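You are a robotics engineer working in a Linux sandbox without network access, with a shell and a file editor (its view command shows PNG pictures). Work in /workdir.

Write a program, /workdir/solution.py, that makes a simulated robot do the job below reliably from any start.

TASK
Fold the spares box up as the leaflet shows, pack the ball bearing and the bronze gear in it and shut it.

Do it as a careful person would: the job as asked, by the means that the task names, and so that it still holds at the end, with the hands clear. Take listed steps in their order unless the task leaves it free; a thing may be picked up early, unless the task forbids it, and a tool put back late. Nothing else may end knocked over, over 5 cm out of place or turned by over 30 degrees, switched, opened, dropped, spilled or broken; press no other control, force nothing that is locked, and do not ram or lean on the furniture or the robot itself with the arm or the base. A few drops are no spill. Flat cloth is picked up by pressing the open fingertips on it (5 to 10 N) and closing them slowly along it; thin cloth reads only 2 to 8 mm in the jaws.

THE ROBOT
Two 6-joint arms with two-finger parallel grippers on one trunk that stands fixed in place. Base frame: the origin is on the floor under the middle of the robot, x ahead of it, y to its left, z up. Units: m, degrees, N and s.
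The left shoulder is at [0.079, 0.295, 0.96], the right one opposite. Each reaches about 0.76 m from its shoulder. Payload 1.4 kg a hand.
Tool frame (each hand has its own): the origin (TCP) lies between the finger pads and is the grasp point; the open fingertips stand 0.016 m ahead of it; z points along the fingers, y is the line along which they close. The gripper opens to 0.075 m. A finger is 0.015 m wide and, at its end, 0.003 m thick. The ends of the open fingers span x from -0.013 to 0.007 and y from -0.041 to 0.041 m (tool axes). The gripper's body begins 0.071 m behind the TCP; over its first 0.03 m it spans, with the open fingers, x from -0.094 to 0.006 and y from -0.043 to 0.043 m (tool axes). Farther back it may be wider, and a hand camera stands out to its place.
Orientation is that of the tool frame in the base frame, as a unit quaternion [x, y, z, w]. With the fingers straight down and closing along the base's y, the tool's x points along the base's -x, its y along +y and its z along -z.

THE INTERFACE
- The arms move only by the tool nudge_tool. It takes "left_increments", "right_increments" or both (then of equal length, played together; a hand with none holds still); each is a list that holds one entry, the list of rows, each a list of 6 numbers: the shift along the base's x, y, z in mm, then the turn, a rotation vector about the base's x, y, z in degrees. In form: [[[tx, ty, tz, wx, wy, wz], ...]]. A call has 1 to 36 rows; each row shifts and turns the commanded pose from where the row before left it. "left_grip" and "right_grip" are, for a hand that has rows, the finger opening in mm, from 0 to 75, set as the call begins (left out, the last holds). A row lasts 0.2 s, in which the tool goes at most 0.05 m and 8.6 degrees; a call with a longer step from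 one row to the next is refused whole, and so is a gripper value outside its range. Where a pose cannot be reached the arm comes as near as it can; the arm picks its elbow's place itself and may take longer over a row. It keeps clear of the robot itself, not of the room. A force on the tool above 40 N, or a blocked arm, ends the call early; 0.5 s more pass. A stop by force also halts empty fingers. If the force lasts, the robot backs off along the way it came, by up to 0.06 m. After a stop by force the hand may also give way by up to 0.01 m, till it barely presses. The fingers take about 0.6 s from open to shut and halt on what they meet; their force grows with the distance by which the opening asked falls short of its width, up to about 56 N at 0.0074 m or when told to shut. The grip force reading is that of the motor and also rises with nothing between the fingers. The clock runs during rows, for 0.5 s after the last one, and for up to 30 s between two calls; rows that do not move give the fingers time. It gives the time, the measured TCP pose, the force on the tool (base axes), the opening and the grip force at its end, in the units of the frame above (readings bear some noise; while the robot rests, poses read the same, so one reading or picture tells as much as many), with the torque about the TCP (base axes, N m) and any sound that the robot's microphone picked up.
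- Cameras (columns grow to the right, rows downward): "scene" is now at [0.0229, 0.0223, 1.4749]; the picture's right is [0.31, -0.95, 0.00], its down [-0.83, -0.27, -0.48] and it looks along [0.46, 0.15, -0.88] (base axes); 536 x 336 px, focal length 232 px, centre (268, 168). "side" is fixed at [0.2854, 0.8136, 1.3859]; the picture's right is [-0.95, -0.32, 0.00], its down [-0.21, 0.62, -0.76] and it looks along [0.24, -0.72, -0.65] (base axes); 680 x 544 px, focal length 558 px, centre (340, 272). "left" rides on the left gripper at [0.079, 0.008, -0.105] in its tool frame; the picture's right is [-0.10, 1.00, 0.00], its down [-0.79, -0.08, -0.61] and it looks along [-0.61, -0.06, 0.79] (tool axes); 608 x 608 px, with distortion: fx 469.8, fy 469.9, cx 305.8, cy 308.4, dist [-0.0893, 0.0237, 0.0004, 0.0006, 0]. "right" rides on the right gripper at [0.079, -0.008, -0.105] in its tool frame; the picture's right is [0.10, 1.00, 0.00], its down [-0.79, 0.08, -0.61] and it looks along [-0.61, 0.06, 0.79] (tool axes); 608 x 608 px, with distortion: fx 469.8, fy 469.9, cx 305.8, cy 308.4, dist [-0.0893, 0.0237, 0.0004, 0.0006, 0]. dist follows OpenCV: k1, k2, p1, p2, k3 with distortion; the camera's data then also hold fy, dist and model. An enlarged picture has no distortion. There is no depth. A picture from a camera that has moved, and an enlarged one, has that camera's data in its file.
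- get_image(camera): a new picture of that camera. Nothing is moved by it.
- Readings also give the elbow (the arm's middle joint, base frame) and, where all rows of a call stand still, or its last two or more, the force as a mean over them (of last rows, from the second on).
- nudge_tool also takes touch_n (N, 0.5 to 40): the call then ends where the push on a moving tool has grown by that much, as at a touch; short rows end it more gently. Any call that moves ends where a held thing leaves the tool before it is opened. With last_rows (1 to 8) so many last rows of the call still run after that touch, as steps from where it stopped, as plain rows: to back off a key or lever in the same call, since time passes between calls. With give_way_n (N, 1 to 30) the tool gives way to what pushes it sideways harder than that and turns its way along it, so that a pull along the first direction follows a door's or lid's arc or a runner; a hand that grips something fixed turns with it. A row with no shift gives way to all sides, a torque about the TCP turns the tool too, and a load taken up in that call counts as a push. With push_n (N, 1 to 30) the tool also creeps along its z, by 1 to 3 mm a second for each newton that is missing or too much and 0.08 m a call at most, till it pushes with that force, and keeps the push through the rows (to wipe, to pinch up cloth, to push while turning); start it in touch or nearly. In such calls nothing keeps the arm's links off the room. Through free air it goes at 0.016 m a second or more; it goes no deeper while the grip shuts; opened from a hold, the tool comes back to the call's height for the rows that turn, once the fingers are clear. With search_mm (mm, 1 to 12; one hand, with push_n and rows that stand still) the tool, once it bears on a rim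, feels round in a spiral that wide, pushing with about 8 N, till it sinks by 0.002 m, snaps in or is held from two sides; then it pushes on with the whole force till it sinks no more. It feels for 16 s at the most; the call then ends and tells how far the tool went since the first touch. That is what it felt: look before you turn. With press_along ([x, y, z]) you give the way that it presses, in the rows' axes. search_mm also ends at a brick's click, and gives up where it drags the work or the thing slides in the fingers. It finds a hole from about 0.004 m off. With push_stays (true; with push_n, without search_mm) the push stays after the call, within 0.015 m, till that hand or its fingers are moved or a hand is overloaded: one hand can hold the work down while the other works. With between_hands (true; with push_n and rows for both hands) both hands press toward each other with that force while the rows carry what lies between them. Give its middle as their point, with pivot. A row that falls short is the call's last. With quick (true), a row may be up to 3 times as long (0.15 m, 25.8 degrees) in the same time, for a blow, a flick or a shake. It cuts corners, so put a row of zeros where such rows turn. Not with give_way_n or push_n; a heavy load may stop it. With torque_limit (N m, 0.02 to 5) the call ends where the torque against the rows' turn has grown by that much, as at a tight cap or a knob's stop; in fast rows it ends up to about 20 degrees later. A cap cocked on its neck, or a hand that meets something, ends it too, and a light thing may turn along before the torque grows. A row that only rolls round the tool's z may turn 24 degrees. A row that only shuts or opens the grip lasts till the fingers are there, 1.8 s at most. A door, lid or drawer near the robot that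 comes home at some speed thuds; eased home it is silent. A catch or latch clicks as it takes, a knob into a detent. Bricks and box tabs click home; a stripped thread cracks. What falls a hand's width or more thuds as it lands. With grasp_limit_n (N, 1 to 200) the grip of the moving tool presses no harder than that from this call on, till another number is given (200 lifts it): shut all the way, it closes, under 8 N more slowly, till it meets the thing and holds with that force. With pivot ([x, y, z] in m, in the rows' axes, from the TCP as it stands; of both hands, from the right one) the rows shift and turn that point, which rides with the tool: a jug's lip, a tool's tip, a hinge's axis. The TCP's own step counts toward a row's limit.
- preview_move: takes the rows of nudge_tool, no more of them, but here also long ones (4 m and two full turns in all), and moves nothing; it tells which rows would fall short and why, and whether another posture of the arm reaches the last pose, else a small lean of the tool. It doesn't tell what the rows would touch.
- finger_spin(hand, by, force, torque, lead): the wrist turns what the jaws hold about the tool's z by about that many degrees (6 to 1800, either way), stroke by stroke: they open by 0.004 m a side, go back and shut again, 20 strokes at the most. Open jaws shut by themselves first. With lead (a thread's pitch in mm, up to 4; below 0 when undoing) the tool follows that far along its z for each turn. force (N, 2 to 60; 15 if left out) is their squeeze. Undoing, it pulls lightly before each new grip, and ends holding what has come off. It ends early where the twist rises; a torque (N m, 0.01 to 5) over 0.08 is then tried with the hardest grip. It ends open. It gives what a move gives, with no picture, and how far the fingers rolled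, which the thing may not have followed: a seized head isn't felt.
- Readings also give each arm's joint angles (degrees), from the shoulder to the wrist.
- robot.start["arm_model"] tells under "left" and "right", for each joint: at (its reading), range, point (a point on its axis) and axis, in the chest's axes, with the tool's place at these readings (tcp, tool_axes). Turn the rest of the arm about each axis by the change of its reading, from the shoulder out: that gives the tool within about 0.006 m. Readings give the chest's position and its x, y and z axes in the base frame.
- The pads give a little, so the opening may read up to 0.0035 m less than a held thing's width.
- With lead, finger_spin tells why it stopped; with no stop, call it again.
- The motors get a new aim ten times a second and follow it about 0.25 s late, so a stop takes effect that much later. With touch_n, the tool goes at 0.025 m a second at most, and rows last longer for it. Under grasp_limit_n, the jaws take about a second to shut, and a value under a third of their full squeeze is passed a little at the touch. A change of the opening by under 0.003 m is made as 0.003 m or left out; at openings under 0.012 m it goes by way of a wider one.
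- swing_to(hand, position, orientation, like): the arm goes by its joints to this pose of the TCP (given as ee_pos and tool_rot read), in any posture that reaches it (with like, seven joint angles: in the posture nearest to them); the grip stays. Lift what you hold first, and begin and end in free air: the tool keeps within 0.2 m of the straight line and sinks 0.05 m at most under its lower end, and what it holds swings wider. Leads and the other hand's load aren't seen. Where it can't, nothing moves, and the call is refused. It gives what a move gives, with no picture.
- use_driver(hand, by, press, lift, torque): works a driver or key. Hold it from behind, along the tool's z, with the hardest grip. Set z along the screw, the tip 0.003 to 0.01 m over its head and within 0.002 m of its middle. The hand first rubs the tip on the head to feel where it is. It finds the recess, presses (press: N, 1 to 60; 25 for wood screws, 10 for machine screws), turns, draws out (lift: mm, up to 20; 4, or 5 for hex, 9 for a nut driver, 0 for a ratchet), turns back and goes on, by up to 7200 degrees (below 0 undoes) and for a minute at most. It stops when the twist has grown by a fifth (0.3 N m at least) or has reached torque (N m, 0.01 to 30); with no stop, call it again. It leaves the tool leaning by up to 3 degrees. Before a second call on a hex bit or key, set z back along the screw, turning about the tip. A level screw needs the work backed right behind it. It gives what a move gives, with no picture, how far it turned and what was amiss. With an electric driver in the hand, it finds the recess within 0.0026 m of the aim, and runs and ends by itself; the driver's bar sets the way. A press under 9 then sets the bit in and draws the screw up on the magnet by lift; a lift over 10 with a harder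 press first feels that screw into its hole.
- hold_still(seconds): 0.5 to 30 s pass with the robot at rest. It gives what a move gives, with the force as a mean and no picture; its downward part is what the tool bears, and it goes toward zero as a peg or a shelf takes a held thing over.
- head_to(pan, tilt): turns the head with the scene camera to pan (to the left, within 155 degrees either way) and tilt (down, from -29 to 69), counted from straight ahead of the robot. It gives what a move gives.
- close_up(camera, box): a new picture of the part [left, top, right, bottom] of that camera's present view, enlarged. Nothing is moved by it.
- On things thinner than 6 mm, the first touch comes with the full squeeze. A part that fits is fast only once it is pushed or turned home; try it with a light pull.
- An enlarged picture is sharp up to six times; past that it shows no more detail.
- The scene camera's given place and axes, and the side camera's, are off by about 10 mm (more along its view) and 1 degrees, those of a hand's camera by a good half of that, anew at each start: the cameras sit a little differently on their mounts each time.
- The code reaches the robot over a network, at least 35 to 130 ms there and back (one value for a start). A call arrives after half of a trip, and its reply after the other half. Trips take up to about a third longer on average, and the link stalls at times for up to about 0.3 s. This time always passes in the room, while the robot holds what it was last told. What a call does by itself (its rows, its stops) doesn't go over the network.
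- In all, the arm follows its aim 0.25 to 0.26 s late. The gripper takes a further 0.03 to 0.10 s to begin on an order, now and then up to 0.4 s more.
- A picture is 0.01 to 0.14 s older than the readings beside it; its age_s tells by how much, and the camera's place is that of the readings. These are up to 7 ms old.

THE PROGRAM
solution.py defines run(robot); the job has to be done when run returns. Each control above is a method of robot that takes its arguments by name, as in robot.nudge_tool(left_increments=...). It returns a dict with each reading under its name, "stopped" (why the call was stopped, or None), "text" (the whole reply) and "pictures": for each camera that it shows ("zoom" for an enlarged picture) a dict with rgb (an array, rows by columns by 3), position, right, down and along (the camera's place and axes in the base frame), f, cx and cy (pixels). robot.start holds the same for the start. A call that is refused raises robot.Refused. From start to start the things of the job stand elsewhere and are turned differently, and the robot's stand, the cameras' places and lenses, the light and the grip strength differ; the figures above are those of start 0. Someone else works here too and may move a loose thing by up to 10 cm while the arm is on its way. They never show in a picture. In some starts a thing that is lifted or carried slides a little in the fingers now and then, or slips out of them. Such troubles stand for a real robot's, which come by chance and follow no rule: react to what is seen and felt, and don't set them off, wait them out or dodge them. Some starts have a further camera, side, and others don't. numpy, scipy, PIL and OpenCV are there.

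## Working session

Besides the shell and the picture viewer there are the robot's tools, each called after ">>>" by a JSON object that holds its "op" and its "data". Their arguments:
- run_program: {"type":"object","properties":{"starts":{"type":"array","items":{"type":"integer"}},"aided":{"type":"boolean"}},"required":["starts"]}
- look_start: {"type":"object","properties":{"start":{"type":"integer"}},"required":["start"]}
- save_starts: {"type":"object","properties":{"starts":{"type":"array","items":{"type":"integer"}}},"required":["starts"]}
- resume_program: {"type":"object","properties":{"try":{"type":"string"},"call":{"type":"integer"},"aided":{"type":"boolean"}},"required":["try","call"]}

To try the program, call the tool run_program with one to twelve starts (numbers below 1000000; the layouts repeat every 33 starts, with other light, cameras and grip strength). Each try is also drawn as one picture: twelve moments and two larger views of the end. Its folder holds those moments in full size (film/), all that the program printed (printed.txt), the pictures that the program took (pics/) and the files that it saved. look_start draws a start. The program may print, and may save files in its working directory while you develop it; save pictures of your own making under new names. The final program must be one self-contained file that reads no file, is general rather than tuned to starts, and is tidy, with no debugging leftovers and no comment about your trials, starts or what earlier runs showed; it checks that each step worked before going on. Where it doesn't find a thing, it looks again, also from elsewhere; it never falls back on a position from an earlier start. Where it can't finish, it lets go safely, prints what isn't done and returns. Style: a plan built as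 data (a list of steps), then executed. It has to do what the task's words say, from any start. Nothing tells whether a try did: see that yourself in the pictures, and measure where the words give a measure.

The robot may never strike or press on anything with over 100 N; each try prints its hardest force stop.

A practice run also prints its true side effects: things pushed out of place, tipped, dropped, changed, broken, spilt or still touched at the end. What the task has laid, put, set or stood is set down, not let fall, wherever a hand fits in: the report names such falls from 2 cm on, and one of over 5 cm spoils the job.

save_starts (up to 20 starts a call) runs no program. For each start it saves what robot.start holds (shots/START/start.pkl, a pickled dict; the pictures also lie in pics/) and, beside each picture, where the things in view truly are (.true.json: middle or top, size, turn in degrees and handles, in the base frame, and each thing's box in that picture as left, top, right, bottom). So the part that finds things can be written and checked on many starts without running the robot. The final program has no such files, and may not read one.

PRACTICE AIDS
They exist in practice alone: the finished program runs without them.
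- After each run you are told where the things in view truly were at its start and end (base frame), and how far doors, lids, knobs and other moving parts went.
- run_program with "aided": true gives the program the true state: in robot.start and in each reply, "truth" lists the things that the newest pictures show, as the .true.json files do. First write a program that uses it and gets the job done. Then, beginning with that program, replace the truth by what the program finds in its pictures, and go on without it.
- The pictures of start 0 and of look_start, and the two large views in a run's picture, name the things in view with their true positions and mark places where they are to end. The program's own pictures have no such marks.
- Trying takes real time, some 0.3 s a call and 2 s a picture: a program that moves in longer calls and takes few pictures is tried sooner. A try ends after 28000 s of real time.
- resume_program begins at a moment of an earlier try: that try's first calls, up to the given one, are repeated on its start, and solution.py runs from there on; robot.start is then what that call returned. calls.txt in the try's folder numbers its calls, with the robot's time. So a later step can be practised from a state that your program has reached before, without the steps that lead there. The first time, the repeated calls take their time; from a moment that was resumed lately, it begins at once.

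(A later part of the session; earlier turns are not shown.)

View /workdir/pics/scenes0.png

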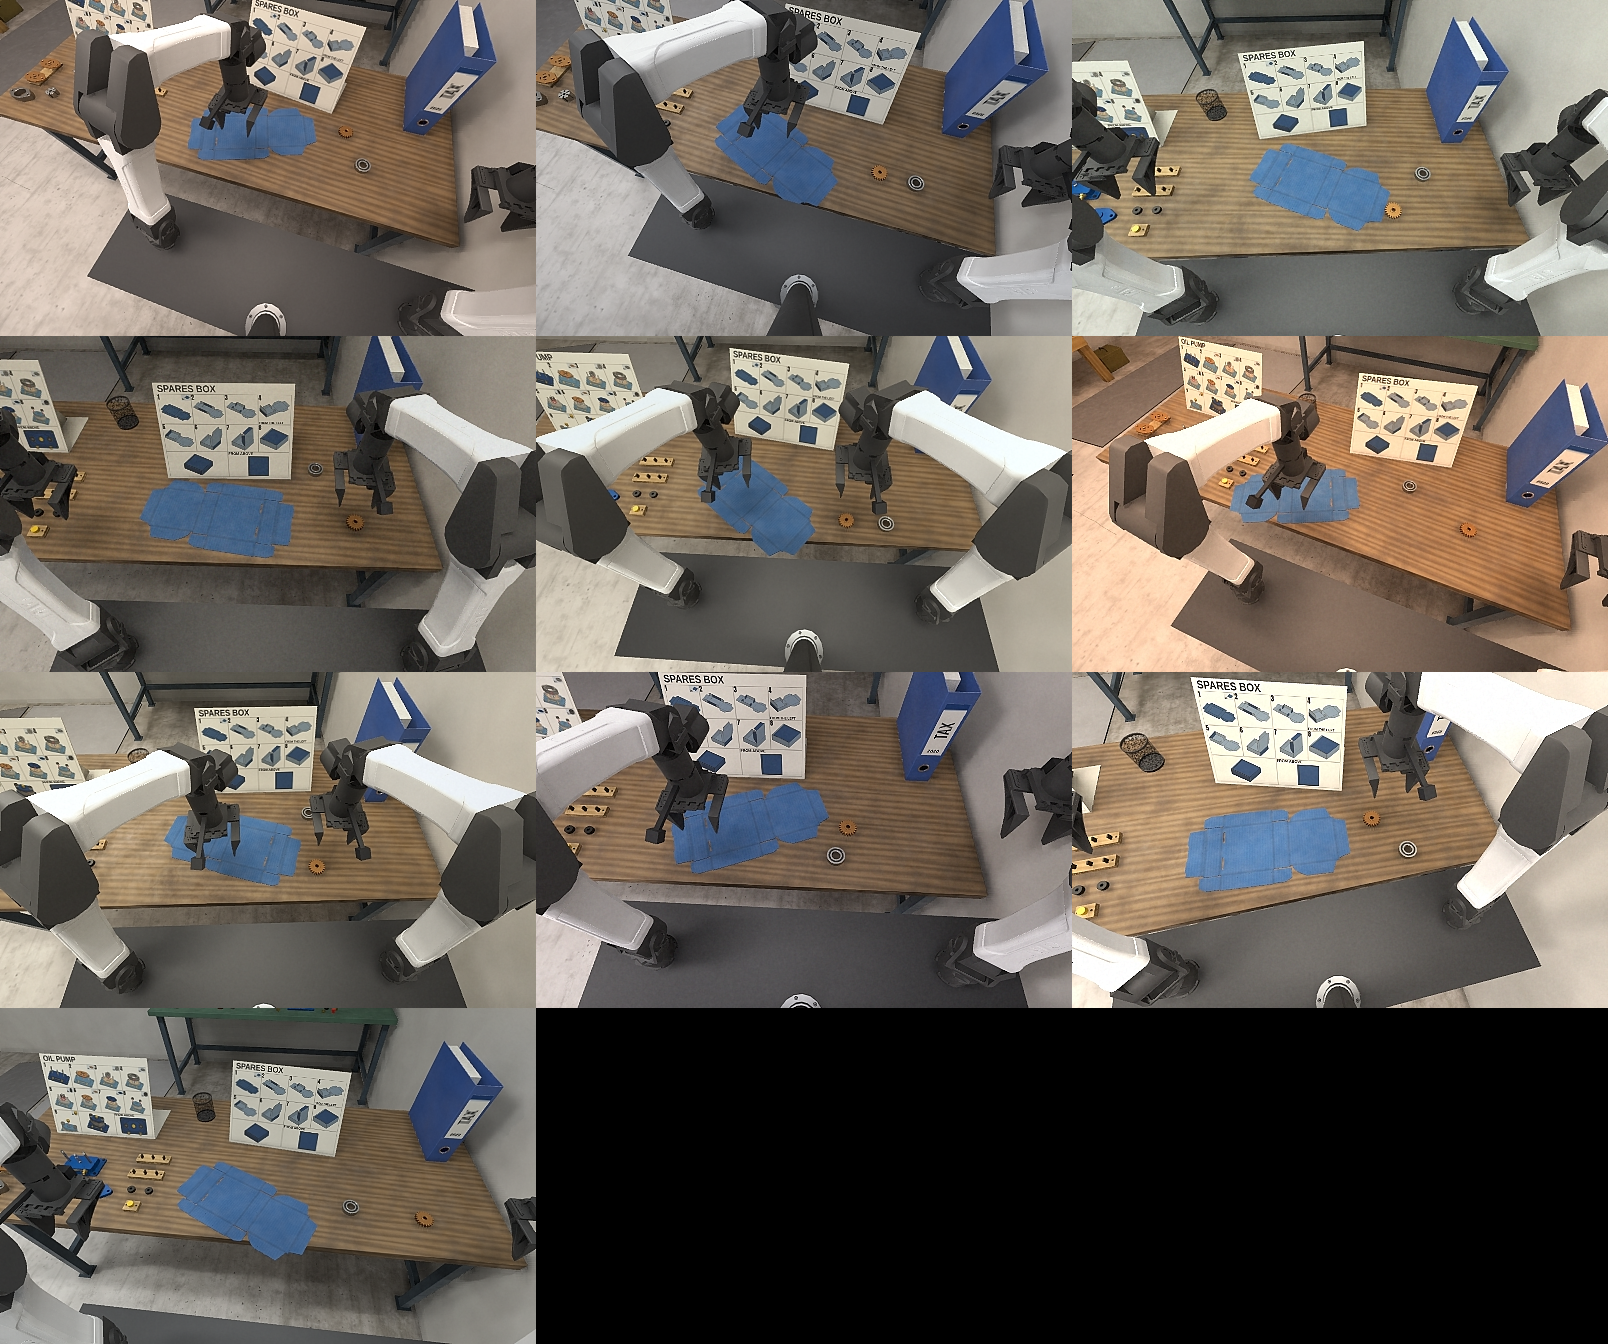

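View /workdir/pics/scenes1.png

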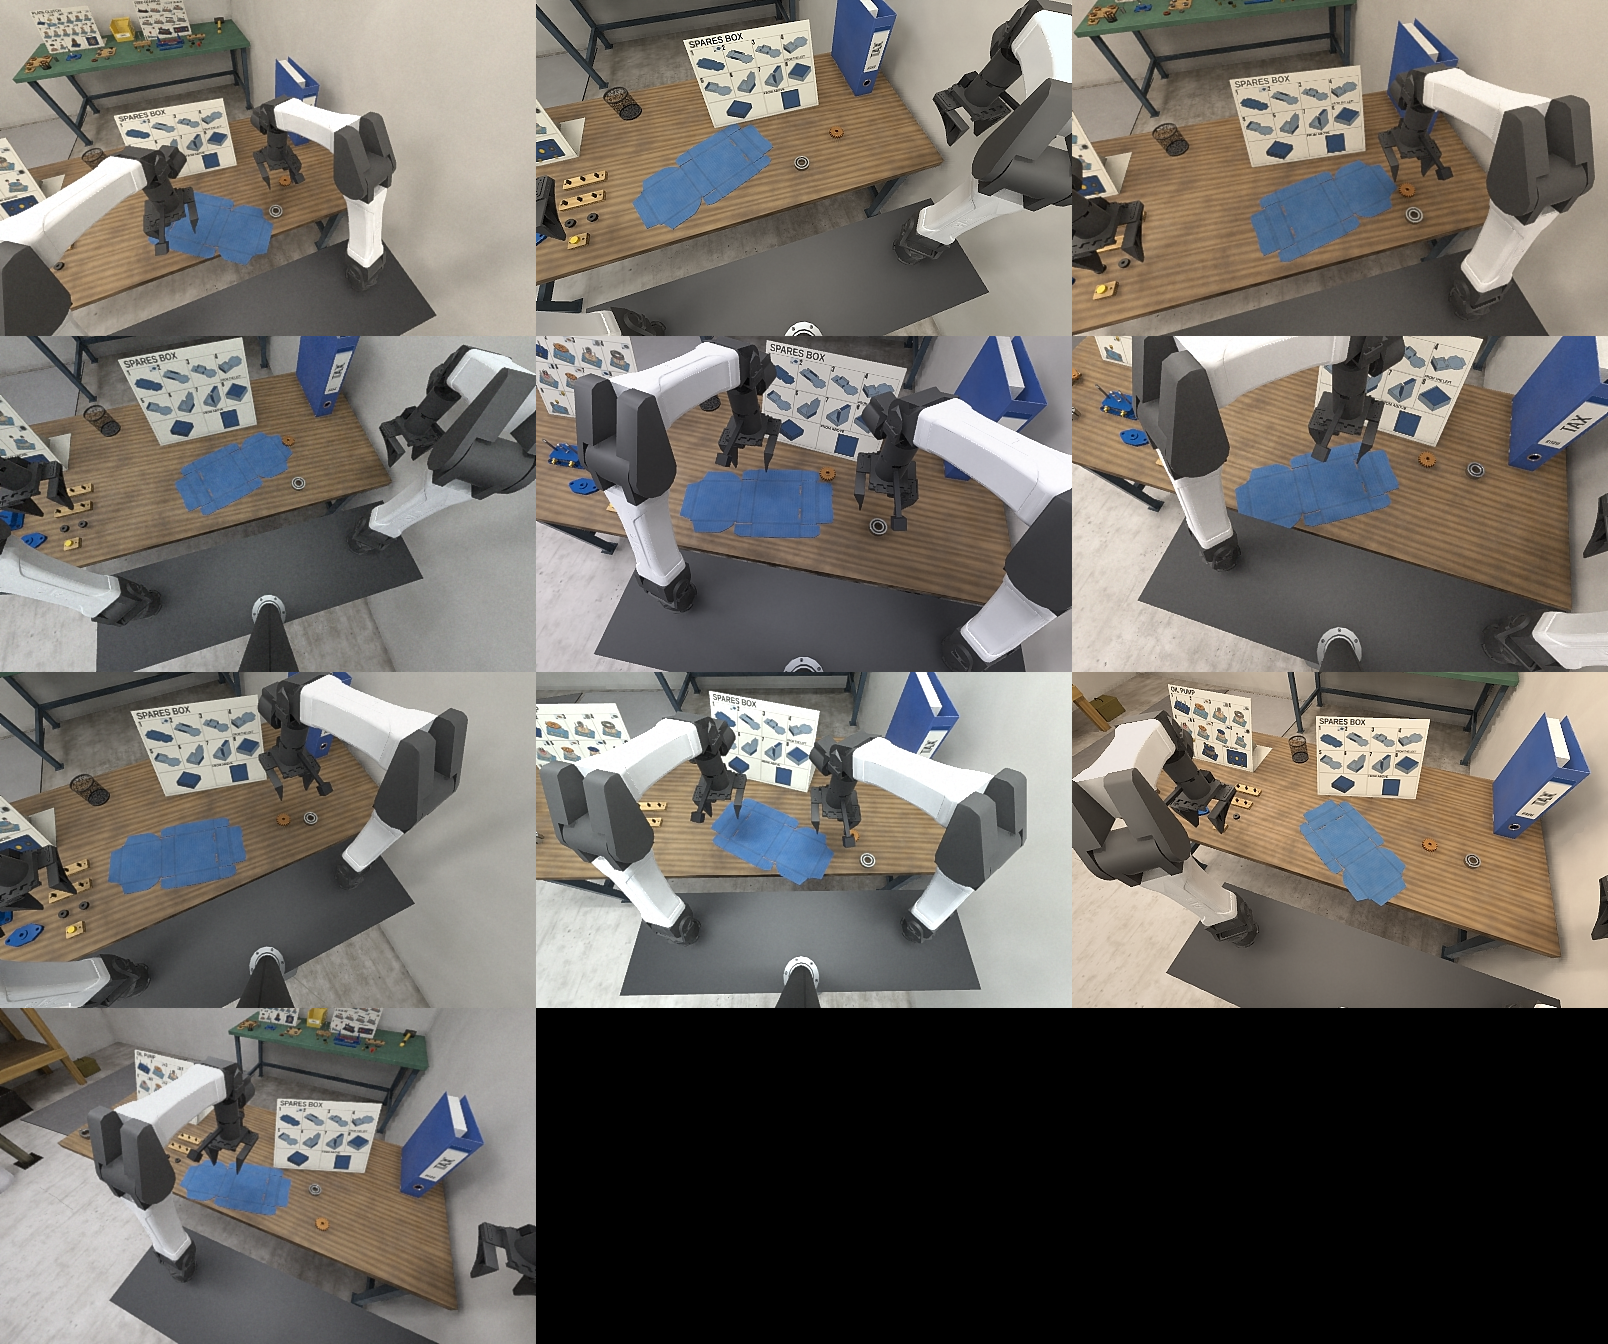

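```bash
cd /workdir; cat > solution.py <<'E'
import numpy as np, cv2
def sv(n,p): cv2.imwrite(n, cv2.cvtColor(np.asarray(p['rgb']), cv2.COLOR_RGB2BGR))
def run(robot):
    ims=[]
    for b in ([165,50,235,94],[228,45,298,89],[168,78,238,122],[228,72,298,116]):
        r=robot.close_up(camera='scene', box=b); ims.append(r['pictures']['zoom']['rgb']); print({k:v for k,v in r['pictures']['zoom'].items() if k!='rgb'}, ims[-1].shape)
    cv2.imwrite('leaf.png', cv2.resize(np.vstack([np.hstack(ims[:2]),np.hstack(ims[2:])])[:,:,::-1],None,fx=1.5,fy=1.5,interpolation=cv2.INTER_CUBIC))
    r=robot.close_up(camera='scene', box=[170,135,330,235]); sv('z4.png', r['pictures']['zoom'])
E
```

```text
(no output)
```

>>> {"op": "run_program", "data": {"starts": [2]}}

```text
start 2: the program ran to its end; ended at 0 s after 5 calls; force stops 0; side effects: none; picture: runs/003_start2/film.png
truly, at the start (base frame, m): spares box middle [0.451, 0.113, 0.741], turned 157.0 degrees; ball bearing middle [0.448, -0.307, 0.749], turned -127.0 degrees; spares box inside top [0.451, 0.111, 0.743], turned 157.0 degrees; bronze gear middle [0.318, -0.186, 0.748], turned -140.0 degrees; priming bung middle [0.28, 0.605, 0.756], turned -90.0 degrees; black thumb nut middle [0.345, 0.573, 0.747], turned -90.0 degrees; pump vane middle [0.415, 0.568, 0.758], turned 0.0 degrees; black thumb nut middle [0.345, 0.635, 0.747], turned -90.0 degrees; pump vane middle [0.415, 0.61, 0.758], turned 0.0 degrees; spares box right front ear middle [0.399, 0.245, 0.741], turned to 0.0 degrees (shut 90.0, open 0.0); pump vane middle [0.49, 0.568, 0.758], turned 0.0 degrees; pump vane middle [0.415, 0.652, 0.758], turned 0.0 degrees; spares box lid flap middle [0.343, -0.148, 0.742], turned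 to -0.4 degrees (shut 90.0, open 0.0); pump vane middle [0.49, 0.652, 0.758], turned 0.0 degrees; spares box inner wall middle [0.509, 0.252, 0.741], turned to 0.0 degrees (shut 90.0, open 0.0); spares box right side middle [0.36, 0.151, 0.741], turned to -0.0 degrees (shut 90.0, open 0.0)
truly, at the end (base frame, m): spares box middle [0.451, 0.113, 0.741], turned 157.0 degrees; ball bearing middle [0.448, -0.307, 0.749], turned -127.0 degrees; spares box inside top [0.451, 0.111, 0.743], turned 157.0 degrees; bronze gear middle [0.318, -0.186, 0.748], turned -140.0 degrees; priming bung middle [0.28, 0.605, 0.756], turned -90.0 degrees; black thumb nut middle [0.345, 0.573, 0.747], turned -90.0 degrees; pump vane middle [0.415, 0.568, 0.758], turned 0.0 degrees; black thumb nut middle [0.345, 0.635, 0.747], turned -90.0 degrees; pump vane middle [0.415, 0.61, 0.758], turned 0.0 degrees; spares box right front ear middle [0.399, 0.245, 0.741], turned to 0.0 degrees (shut 90.0, open 0.0); pump vane middle [0.49, 0.568, 0.758], turned 0.0 degrees; pump vane middle [0.415, 0.652, 0.758], turned 0.0 degrees; spares box lid flap middle [0.343, -0.148, 0.742], turned to -0.4 degrees (shut 90.0, open 0.0); pump vane middle [0.49, 0.652, 0.758], turned 0.0 degrees; spares box inner wall middle [0.509, 0.252, 0.741], turned to 0.0 degrees (shut 90.0, open 0.0); spares box right side middle [0.36, 0.151, 0.741], turned to -0.0 degrees (shut 90.0, open 0.0)
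truly, parts that move: spares box right front ear turns from 90 (shut) to 0 (open) degrees: 0 at the start, 0 to 0 on the way, 0 at the end; spares box lid flap turns from 90 (shut) to 0 (open) degrees: -0.4 at the start, -0.4 to -0.4 on the way, -0.4 at the end; spares box inner wall turns from 90 (shut) to 0 (open) degrees: 0 at the start, 0 to 0 on the way, 0 at the end; spares box right side turns from 90 (shut) to 0 (open) degrees: -0 at the start, -0 to -0 on the way, -0 at the end
{'position': array([ 0.0304, -0.0022,  1.4786]), 'right': array([-0.0296, -0.9996,  0.    ]), 'down': array([-0.8512,  0.0252, -0.5242]), 'along': array([ 0.524 , -0.0155, -0.8516]), 'f': 1888.9, 'cx': 787.3, 'cy': 901.1, 'age_s': 0.047} (336, 536, 3)
{'position': array([ 0.0304, -0.0022,  1.4786]), 'right': array([-0.0296, -0.9996,  0.    ]), 'down': array([-0.8512,  0.0252, -0.5242]), 'along': array([ 0.524 , -0.0155, -0.8516]), 'f': 1888.9, 'cx': 306.2, 'cy': 939.3, 'age_s': 0.03} (336, 536, 3)
{'position': array([ 0.0304, -0.0022,  1.4786]), 'right': array([-0.0296, -0.9996,  0.    ]), 'down': array([-0.8512,  0.0252, -0.5242]), 'along': array([ 0.524 , -0.0155, -0.8516]), 'f': 1888.9, 'cx': 764.4, 'cy': 687.3, 'age_s': 0.047} (336, 536, 3)
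{'position': array([ 0.0304, -0.0022,  1.4786]), 'right': array([-0.0296, -0.9996,  0.    ]), 'down': array([-0.8512,  0.0252, -0.5242]), 'along': array([ 0.524 , -0.0155, -0.8516]), 'f': 1888.9, 'cx': 306.2, 'cy': 733.1, 'age_s': 0.03} (336, 536, 3)
```

View /workdir/runs/003_start2/leaf.png

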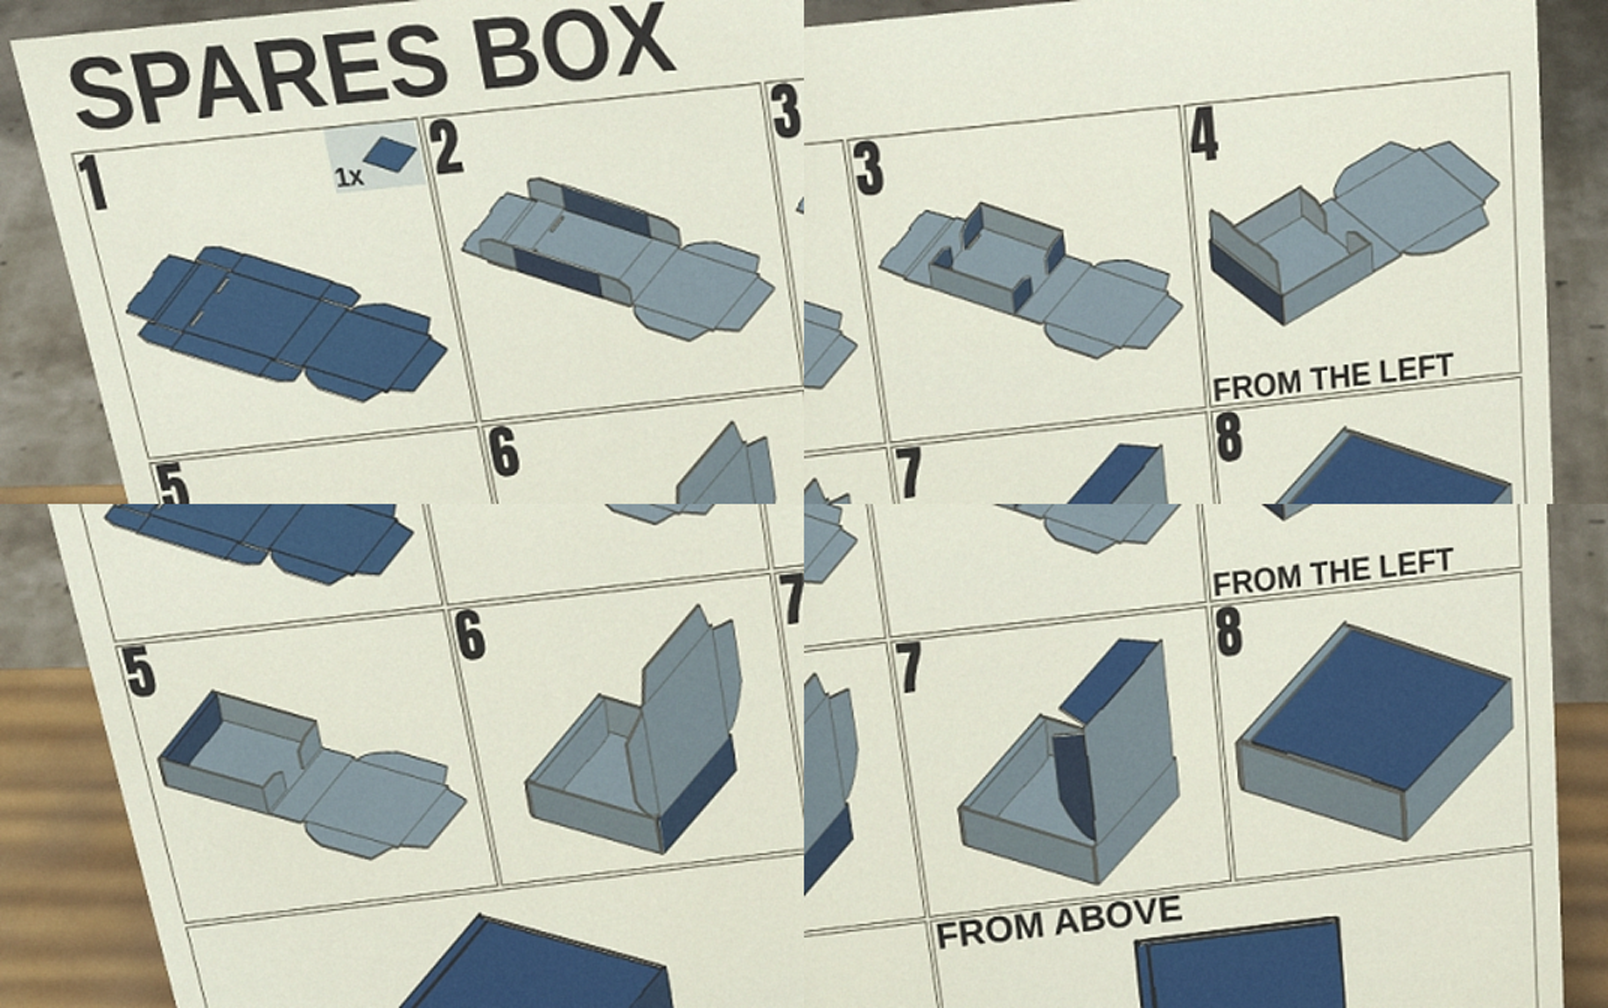

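```bash
cd /workdir; pip list 2>/dev/null | head -40; cat > an2.py <<'E'
import pickle, json, glob, numpy as np, cv2, os, collections
acc=collections.defaultdict(list)
for s in range(20):
    T={}
    for f in glob.glob(f'shots/{s}/pics/*.true.json'):
        for t in json.load(open(f))['things']: T[t['name']]=t
    b=T['spares box']; c=np.array(b['centre'])
    # refine yaw
    y0=np.radians(b['yaw'])
    if 'spares box inner wall' in T and 'spares box lid' in T:
        v=np.array(T['spares box lid']['centre'])-T['spares box inner wall']['centre']; y0=np.arctan2(v[1],v[0])-np.pi/2
    R=np.array([[np.cos(y0),-np.sin(y0),0],[np.sin(y0),np.cos(y0),0],[0,0,1]])
    for k,t in T.items():
        if 'pivot' in t:
            acc[k].append(np.r_[R.T@(np.array(t['centre'])-c)*1000,R.T@(np.array(t['pivot'])-c)*1000,R.T@t['axis'], R.T@(np.array(t['handles'][0])-c)*1000 if 'handles' in t else [0,0,0]])
np.set_printoptions(precision=1,suppress=True,linewidth=200)
for k in sorted(acc): print(k[11:].ljust(18),len(acc[k]),np.mean(acc[k],0))
E
python3 an2.py
```

```text
back wall          12 [ 0.3 99.3  0.   0.3 76.7  0.   1.   0.   0.   0.   0.   0. ]
front wall         15 [  0.1 -99.1   0.    0.2 -76.5   0.   -1.   -0.    0.    0.    0.    0. ]
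inner wall         12 [   0.5 -150.8    0.     0.5 -128.3    0.    -1.    -0.     0.     0.3 -164.6    0. ]
left back ear      12 [-98.8  98.6   0.  -99.5  73.2   0.    1.    0.    0.  -89.7 117.7   0. ]
left front ear     9 [ -98.7 -101.7    0.   -99.5  -73.1    0.    -1.    -0.     0.   -89.5 -124.1    0. ]
left lid wing      13 [ -88.9  196.     0.   -72.   193.2    0.    -0.     1.     0.  -100.9  206.3    0. ]
left side          11 [-99.2  -0.    0.  -76.2  -0.1   0.   -0.    1.    0.    0.    0.    0. ]
lid                15 [  0.2 193.2   0.    0.1 121.6   0.    1.    0.    0.    0.    0.    0. ]
lid flap           11 [ -0.5 282.5   0.1  -0.4 264.5   0.1   1.    0.    0.   -0.6 293.5   0.1]
right back ear     14 [ 99.2  98.8   0.  100.   73.3   0.    1.    0.    0.   94.9 117.8   0. ]
right front ear    13 [  99.2 -101.7    0.    99.8  -73.2    0.    -1.    -0.     0.    95.  -123.8    0. ]
right lid wing     9 [ 89.1 196.4   0.   72.1 193.4   0.    0.   -1.    0.  100.8 206.4   0. ]
right side         15 [99.3  0.1  0.  76.7  0.2  0.   0.  -1.   0.   0.   0.   0. ]
wall top           15 [   0.3 -125.1    0.     0.2 -121.6    0.    -1.    -0.     0.     0.     0.     0. ]
```

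```bash
mkdir -p /workdir/dev; cd /workdir
cat > dev/base.py <<'E'
import numpy as np, cv2, pickle, time
from scipy.spatial.transform import Rotation as Rot
np.set_printoptions(precision=4,suppress=True,linewidth=200)
def sv(n,p): cv2.imwrite(n, cv2.cvtColor(np.asarray(p['rgb']), cv2.COLOR_RGB2BGR))
def rv(v): return Rot.from_rotvec(np.radians(v)).as_matrix()
def Rz(a): return rv([0,0,a])
DOWN=np.diag([-1.,1,-1])
class Bot:
    def __init__(s,robot):
        s.r=robot; s.last=dict(robot.start); s.cmd={h:s.pose(h) for h in('left','right')}; s.log=[]
    def pose(s,h): return np.array(s.last[h+'_ee_pos']),Rot.from_quat(s.last[h+'_tool_rot']).as_matrix()
    def upd(s,r):
        s.last.update(r); return r
    def rows(s,h,p,R,n=None,step=0.03,turn=7.5):
        p0,R0=s.cmd[h]; d=np.asarray(p)-p0; w=np.degrees(Rot.from_matrix(R@R0.T).as_rotvec())
        if n is None: n=int(max(1,np.ceil(np.linalg.norm(d)/step),np.ceil(np.linalg.norm(w)/turn)))
        return [[float(x) for x in np.r_[d*1000/n,w/n]]]*n
    def go(s,h,p,R=None,grip=None,step=0.03,still=1,**kw):
        if R is None: R=s.cmd[h][1]
        rows=s.rows(h,p,R,step=step)+[[0.]*6]*still
        for i in range(0,len(rows),36):
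            a={h+'_increments':[rows[i:i+36]]}
            if grip is not None: a[h+'_grip']=grip
            r=s.upd(s.r.nudge_tool(**a,**kw))
            if r['stopped']: print('STOP',r['stopped']); break
        s.cmd[h]=(np.array(p,float),R)
        return r
    def say(s,h,tag=''):
        p,R=s.pose(h); pc,Rc=s.cmd[h]
        print(tag,h,'t',s.last['clock'],'p',p,'err',np.round((p-pc)*1000,1),np.round(np.degrees(Rot.from_matrix(R@Rc.T).as_rotvec()),1),'F',s.last[h+'_wrist_force'],'gap',s.last[h+'_finger_gap'],'q',s.last[h+'_joint angles'])
    def pic(s,cam,name=None,box=None):
        r=s.r.get_image(camera=cam) if box is None else s.r.close_up(camera=cam,box=[int(x) for x in box])
        p=r['pictures'][cam if box is None else 'zoom']
        s.log.append(dict(name=name,cam=cam,pic=p,state={k:v for k,v in s.last.items() if k not in('pictures','text')},truth=r.get('truth')))
        if name: sv(name+'.png',p)
        return p
    def dump(s): pickle.dump(s.log,open('log.pkl','wb'))
    def zoom_at(s,cam,P,half,name):
        c=s.r.start['pictures'][cam] if cam=='side' else s.scene()
        d=np.asarray(P)-c['position']; u=c['cx']+c['f']*(d@c['right'])/(d@c['along']); v=c['cy']+c['f']*(d@c['down'])/(d@c['along'])
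        H,W=c['rgb'].shape[:2]; hw=half*c['f']/(d@c['along']); hh=hw*H/W
        u=np.clip(u,hw,W-hw); v=np.clip(v,hh,H-hh)
        return s.pic(cam,name,[u-hw,v-hh,u+hw,v+hh])
    def scene(s): return getattr(s,'sc',s.r.start['pictures']['scene'])
E
cat > dev/e1.py <<'E'
def run(robot):
    b=Bot(robot)
    c=np.array([0.451,0.113,0.743])
    Rb=Rz(157)
    for i,(x,y) in enumerate([(0,-100),(0,60),(0,210)]):
        b.zoom_at('side',c+Rb@[x/1e3,y/1e3,0],0.14,f'blank{i}')
    r=b.go('left',[0.40,0.2,0.95],DOWN); b.say('left'); print(r['text'], r['pictures'].keys())
    for k in range(2):
        r=b.go('left',b.cmd['left'][0]); b.say('left','again')
    for i,a in enumerate([0,90,-90]):
        b.go('left',[0.40,0.3,0.90],Rz(a)@DOWN,grip=75 if i!=2 else 0,still=4); b.say('left')
        b.zoom_at('side',[0.40,0.3,0.97],0.15,f'grip{i}')
        b.pic('left',f'hand{i}')
    b.go('left',[0.40,0.3,0.90],DOWN,grip=0,still=4); b.say('left')
    b.zoom_at('side',[0.40,0.3,0.93],0.08,f'grip3')
    b.pic('left',f'hand3')
    b.dump()
E
cat > mk.sh <<'E'
#!/bin/bash
cd /workdir; cat "$@" > solution.py; python3 -m py_compile solution.py
E
chmod +x mk.sh; ./mk.sh dev/base.py dev/e1.py
```

```text
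(no output)
```

>>> {"op": "run_program", "data": {"starts": [2], "aided": true}}

```text
start 2: the program ran to its end; ended at 21 s after 18 calls; force stops 0; side effects: none; picture: runs/004_start2/film.png
truly, at the start (base frame, m): spares box middle [0.451, 0.113, 0.741], turned 157.0 degrees; ball bearing middle [0.448, -0.307, 0.749], turned -127.0 degrees; spares box inside top [0.451, 0.111, 0.743], turned 157.0 degrees; bronze gear middle [0.318, -0.186, 0.748], turned -140.0 degrees; priming bung middle [0.28, 0.605, 0.756], turned -90.0 degrees; black thumb nut middle [0.345, 0.573, 0.747], turned -90.0 degrees; pump vane middle [0.415, 0.568, 0.758], turned 0.0 degrees; black thumb nut middle [0.345, 0.635, 0.747], turned -90.0 degrees; pump vane middle [0.415, 0.61, 0.758], turned 0.0 degrees; spares box right front ear middle [0.399, 0.245, 0.741], turned to 0.0 degrees (shut 90.0, open 0.0); pump vane middle [0.49, 0.568, 0.758], turned 0.0 degrees; pump vane middle [0.415, 0.652, 0.758], turned 0.0 degrees; spares box lid flap middle [0.343, -0.148, 0.742], turned to -0.4 degrees (shut 90.0, open 0.0); pump vane middle [0.49, 0.652, 0.758], turned 0.0 degrees; spares box inner wall middle [0.509, 0.252, 0.741], turned to 0.0 degrees (shut 90.0, open 0.0); spares box right side middle [0.36, 0.151, 0.741], turned to -0.0 degrees (shut 90.0, open 0.0)
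truly, at the end (base frame, m): spares box middle [0.451, 0.113, 0.741], turned 157.0 degrees; ball bearing middle [0.448, -0.307, 0.749], turned -127.0 degrees; spares box inside top [0.451, 0.111, 0.743], turned 157.0 degrees; bronze gear middle [0.318, -0.186, 0.748], turned -140.0 degrees; spares box right front ear middle [0.399, 0.245, 0.741], turned to 0.0 degrees (shut 90.0, open 0.0); spares box inner wall middle [0.509, 0.252, 0.741], turned to 0.0 degrees (shut 90.0, open 0.0); spares box wall top middle [0.499, 0.228, 0.741], turned to 0.0 degrees (shut 90.0, open 0.0); spares box front wall middle [0.489, 0.204, 0.741], turned to 0.0 degrees (shut 90.0, open 0.0); spares box right side middle [0.36, 0.151, 0.741], turned to -0.0 degrees (shut 90.0, open 0.0); spares box left front ear middle [0.582, 0.169, 0.741], turned to 0.0 degrees (shut 90.0, open 0.0); spares box right back ear middle [0.322, 0.059, 0.741], turned to 0.0 degrees (shut 90.0, open 0.0); spares box left side middle [0.543, 0.075, 0.741], turned to -0.0 degrees (shut 90.0, open 0.0); spares box back wall middle [0.413, 0.021, 0.741], turned to -0.0 degrees (shut 90.0, open 0.0); pump vane middle [0.49, 0.568, 0.758], turned 0.0 degrees; spares box left back ear middle [0.505, -0.016, 0.742], turned to 0.0 degrees (shut 90.0, open 0.0); spares box right lid wing middle [0.294, -0.034, 0.742], turned to 0.0 degrees (shut 90.0, open 0.0)
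truly, parts that move: spares box right front ear turns from 90 (shut) to 0 (open) degrees: 0 at the start, 0 to 0 on the way, 0 at the end; spares box lid flap turns from 90 (shut) to 0 (open) degrees: -0.4 at the start, -0.4 to -0.4 on the way, -0.4 at the end; spares box inner wall turns from 90 (shut) to 0 (open) degrees: 0 at the start, 0 to 0 on the way, 0 at the end; spares box right side turns from 90 (shut) to 0 (open) degrees: -0 at the start, -0 to -0 on the way, -0 at the end; spares box front wall turns from 90 (shut) to 0 (open) degrees: 0 at the start, 0 to 0 on the way, 0 at the end; spares box wall top turns from 90 (shut) to 0 (open) degrees: 0 at the start, 0 to 0 on the way, 0 at the end; spares box right back ear turns from 90 (shut) to 0 (open) degrees: 0 at the start, 0 to 0 on the way, 0 at the end; spares box back wall turns from 90 (shut) to 0 (open) degrees: -0 at the start, -0 to -0 on the way, -0 at the end
 left t 3.0 p [0.3947 0.2016 0.9513] err [-5.3  1.6  1.3] [-0.5 -0.1 -0.6] F [-3.0, 1.6, -0.7] gap 0.075 q [14.4, 26.6, 0.0, 78.1, 75.1, 89.6, 13.8]
clock: 3.0
left_ee_pos: [0.3947, 0.2016, 0.9513]
left_tool_rot: [0.005, 1.0, -0.004, 0.001]
left_wrist_force: [-3.0, 1.6, -0.7]
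left_ft_torque: [-0.02, -0.01, -0.02]
left_finger_gap: 0.075
left_grip_force: 0.0
left_joint angles: [14.4, 26.6, 0.0, 78.1, 75.1, 89.6, 13.8]
left_elbow: [0.1939, 0.265, 1.1959]
right_ee_pos: [0.2484, -0.4779, 0.9484]
right_tool_rot: [0.007, 1.0, 0.003, -0.012]
right_wrist_force: [-0.3, 0.0, -0.7]
right_ft_torque: [-0.08, 0.0, -0.02]
right_finger_gap: 0.075
right_grip_force: 0.1
right_joint angles: [-37.2, 6.2, 0.0, 105.5, 69.6, 90.6, -36.4]
right_elbow: [0.0991, -0.329, 1.222]
left joints allow a turn about the tool's z of: [140.0, -100.0]
chest position: [0.0, -0.0, 0.96]
chest axes: [[1.0, 0.0, 0.0], [0.0, 1.0, 0.0], [0.0, 0.0, 1.0]]
head pan, tilt: [-1.7, 58.4] dict_keys([])
again left t 3.9 p [0.3948 0.2014 0.9514] err [-5.2  1.4  1.4] [-0.5 -0.1 -0.5] F [-2.4, 0.2, -1.0] gap 0.075 q [14.4, 26.7, 0.0, 78.1, 75.1, 89.6, 14.0]
again left t 4.9 p [0.3949 0.2014 0.9514] err [-5.1  1.4  1.4] [-0.5 -0.1 -0.5] F [-2.9, 1.0, -1.2] gap 0.075 q [14.4, 26.7, 0.0, 78.0, 75.1, 89.6, 14.0]
 left t 7.0 p [0.4037 0.2971 0.9041] err [ 3.7 -2.9  4.1] [-0.2 -0.6  0.5] F [0.7, 1.0, 0.4] gap 0.075 q [0.3, 26.6, 0.0, 88.9, 63.9, 89.8, 0.8]
 left t 10.9 p [0.3986 0.2977 0.8955] err [-1.4 -2.3 -4.5] [-0.4  1.2 -1.3] F [1.8, 0.1, 0.2] gap 0.075 q [-7.1, 19.1, 0.0, 101.8, 60.4, 89.8, 81.6]
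 left t 17.2 p [0.4002 0.3008 0.8956] err [ 0.2  0.8 -4.4] [-0.2  1.3  1.5] F [2.0, -0.2, 0.6] gap 0.0 q [7.1, 19.4, 0.0, 101.2, 60.7, 89.7, -81.5]
 left t 21.1 p [0.3967 0.297  0.9016] err [-3.3 -3.   1.6] [-0.2 -0.7 -1.5] F [-2.0, 0.2, 0.3] gap 0.0 q [0.5, 25.1, 0.0, 91.6, 62.6, 89.7, -1.0]
```

```bash
cd /workdir; cat > mont.py <<'E'
import sys,cv2,numpy as np
# mont.py out cols scale files...
out,cols,sc=sys.argv[1],int(sys.argv[2]),float(sys.argv[3]); fs=sys.argv[4:]
ims=[cv2.imread(f) for f in fs]
H=max(i.shape[0] for i in ims); W=max(i.shape[1] for i in ims)
o=[]
for f,i in zip(fs,ims):
    c=np.zeros((H,W,3),np.uint8); c[:i.shape[0],:i.shape[1]]=i
    c=cv2.resize(c,None,fx=sc,fy=sc,interpolation=cv2.INTER_AREA)
    cv2.putText(c,f.split('/')[-1][:-4],(3,14),0,0.45,(0,255,255),1); o.append(c)
while len(o)%cols: o.append(o[0]*0)
cv2.imwrite(out,np.vstack([np.hstack(o[i:i+cols]) for i in range(0,len(o),cols)]))
E
cd runs/004_start2; python3 ../../mont.py ../../pics/m.png 2 1 grip0.png grip1.png grip2.png grip3.png; python3 ../../mont.py ../../pics/m2.png 2 0.8 hand0.png hand1.png hand2.png hand3.png
```

```text
(no output)
```

View /workdir/pics/m.png

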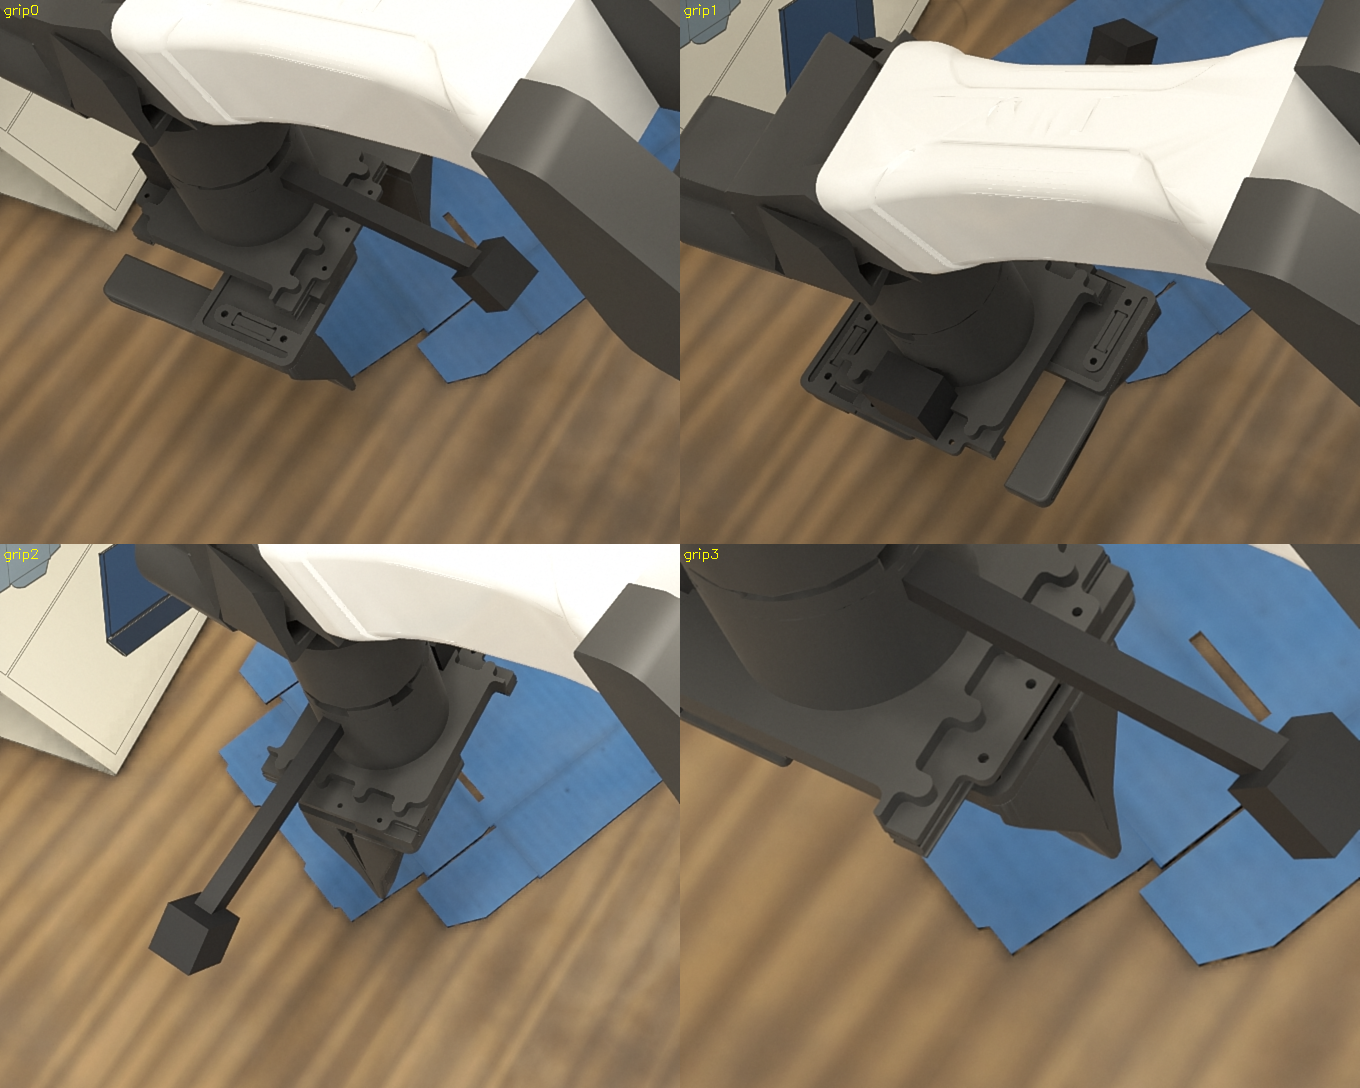

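View /workdir/pics/m2.png

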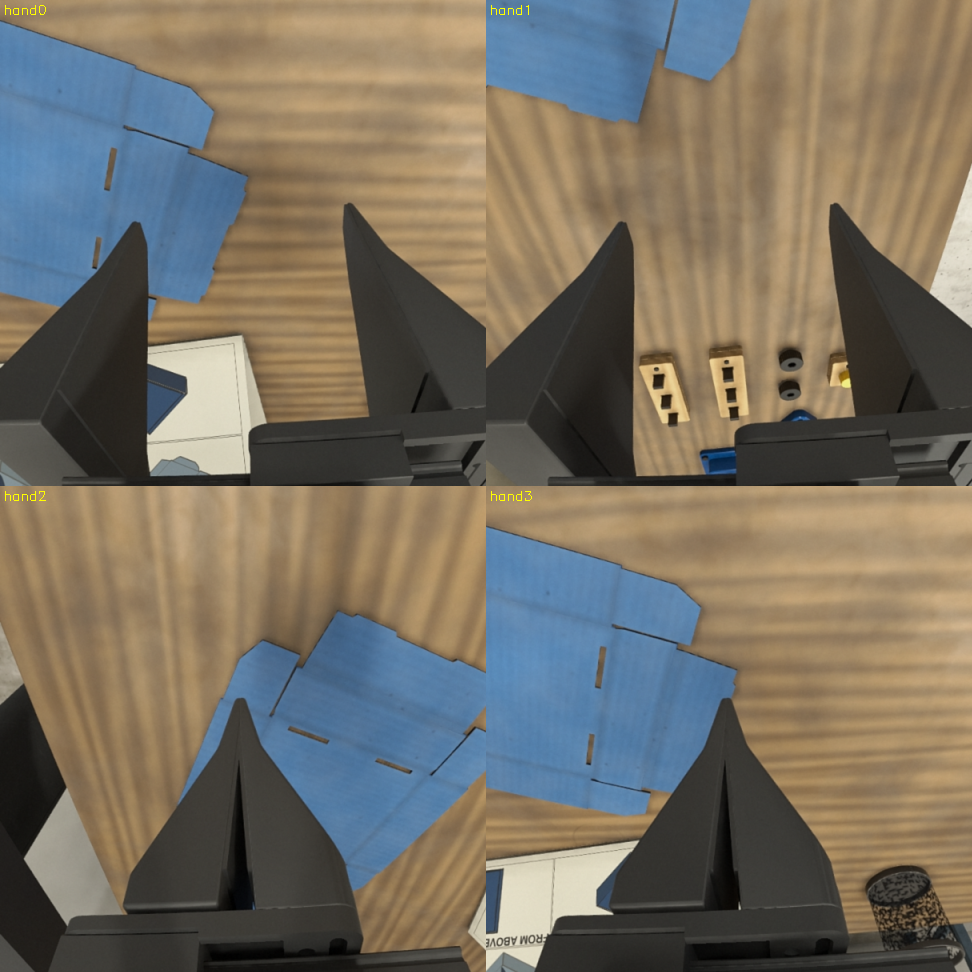

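```bash
cd /workdir; cat > an3.py <<'E'
import pickle, numpy as np, cv2
exec(open('dev/base.py').read())
L=pickle.load(open('runs/004_start2/log.pkl','rb'))
c=np.array([0.451,0.113,0.743]); Rb=Rz(157)
S=2.5
xs=np.arange(-140,140,1/S); ys=np.arange(-195,325,1/S)
Y,X=np.meshgrid(ys,xs)
P=c+np.stack([X,Y,0*X],-1)@Rb.T/1000
out=np.zeros(X.shape+(3,),np.uint8)
for l,(y0,y1) in zip(L[:3],[(-999,-20),(-20,140),(140,999)]):
    p=l['pic']; d=P-p['position']; z=d@p['along']
    u=p['cx']+p['f']*(d@p['right'])/z-.5; v=p['cy']+p['f']*(d@p['down'])/z-.5
    im=cv2.remap(p['rgb'],u.astype('f'),v.astype('f'),cv2.INTER_CUBIC)
    m=(Y>=y0)&(Y<y1); out[m]=im[m]
    print(p['f'],p['position'])
cv2.imwrite('pics/rect.png',out[:,:,::-1])
E
python3 an3.py
```

```text
2358.4 [0.1334 0.4816 1.6387]
2492.2 [0.1334 0.4816 1.6387]
2622.4 [0.1334 0.4816 1.6387]
```

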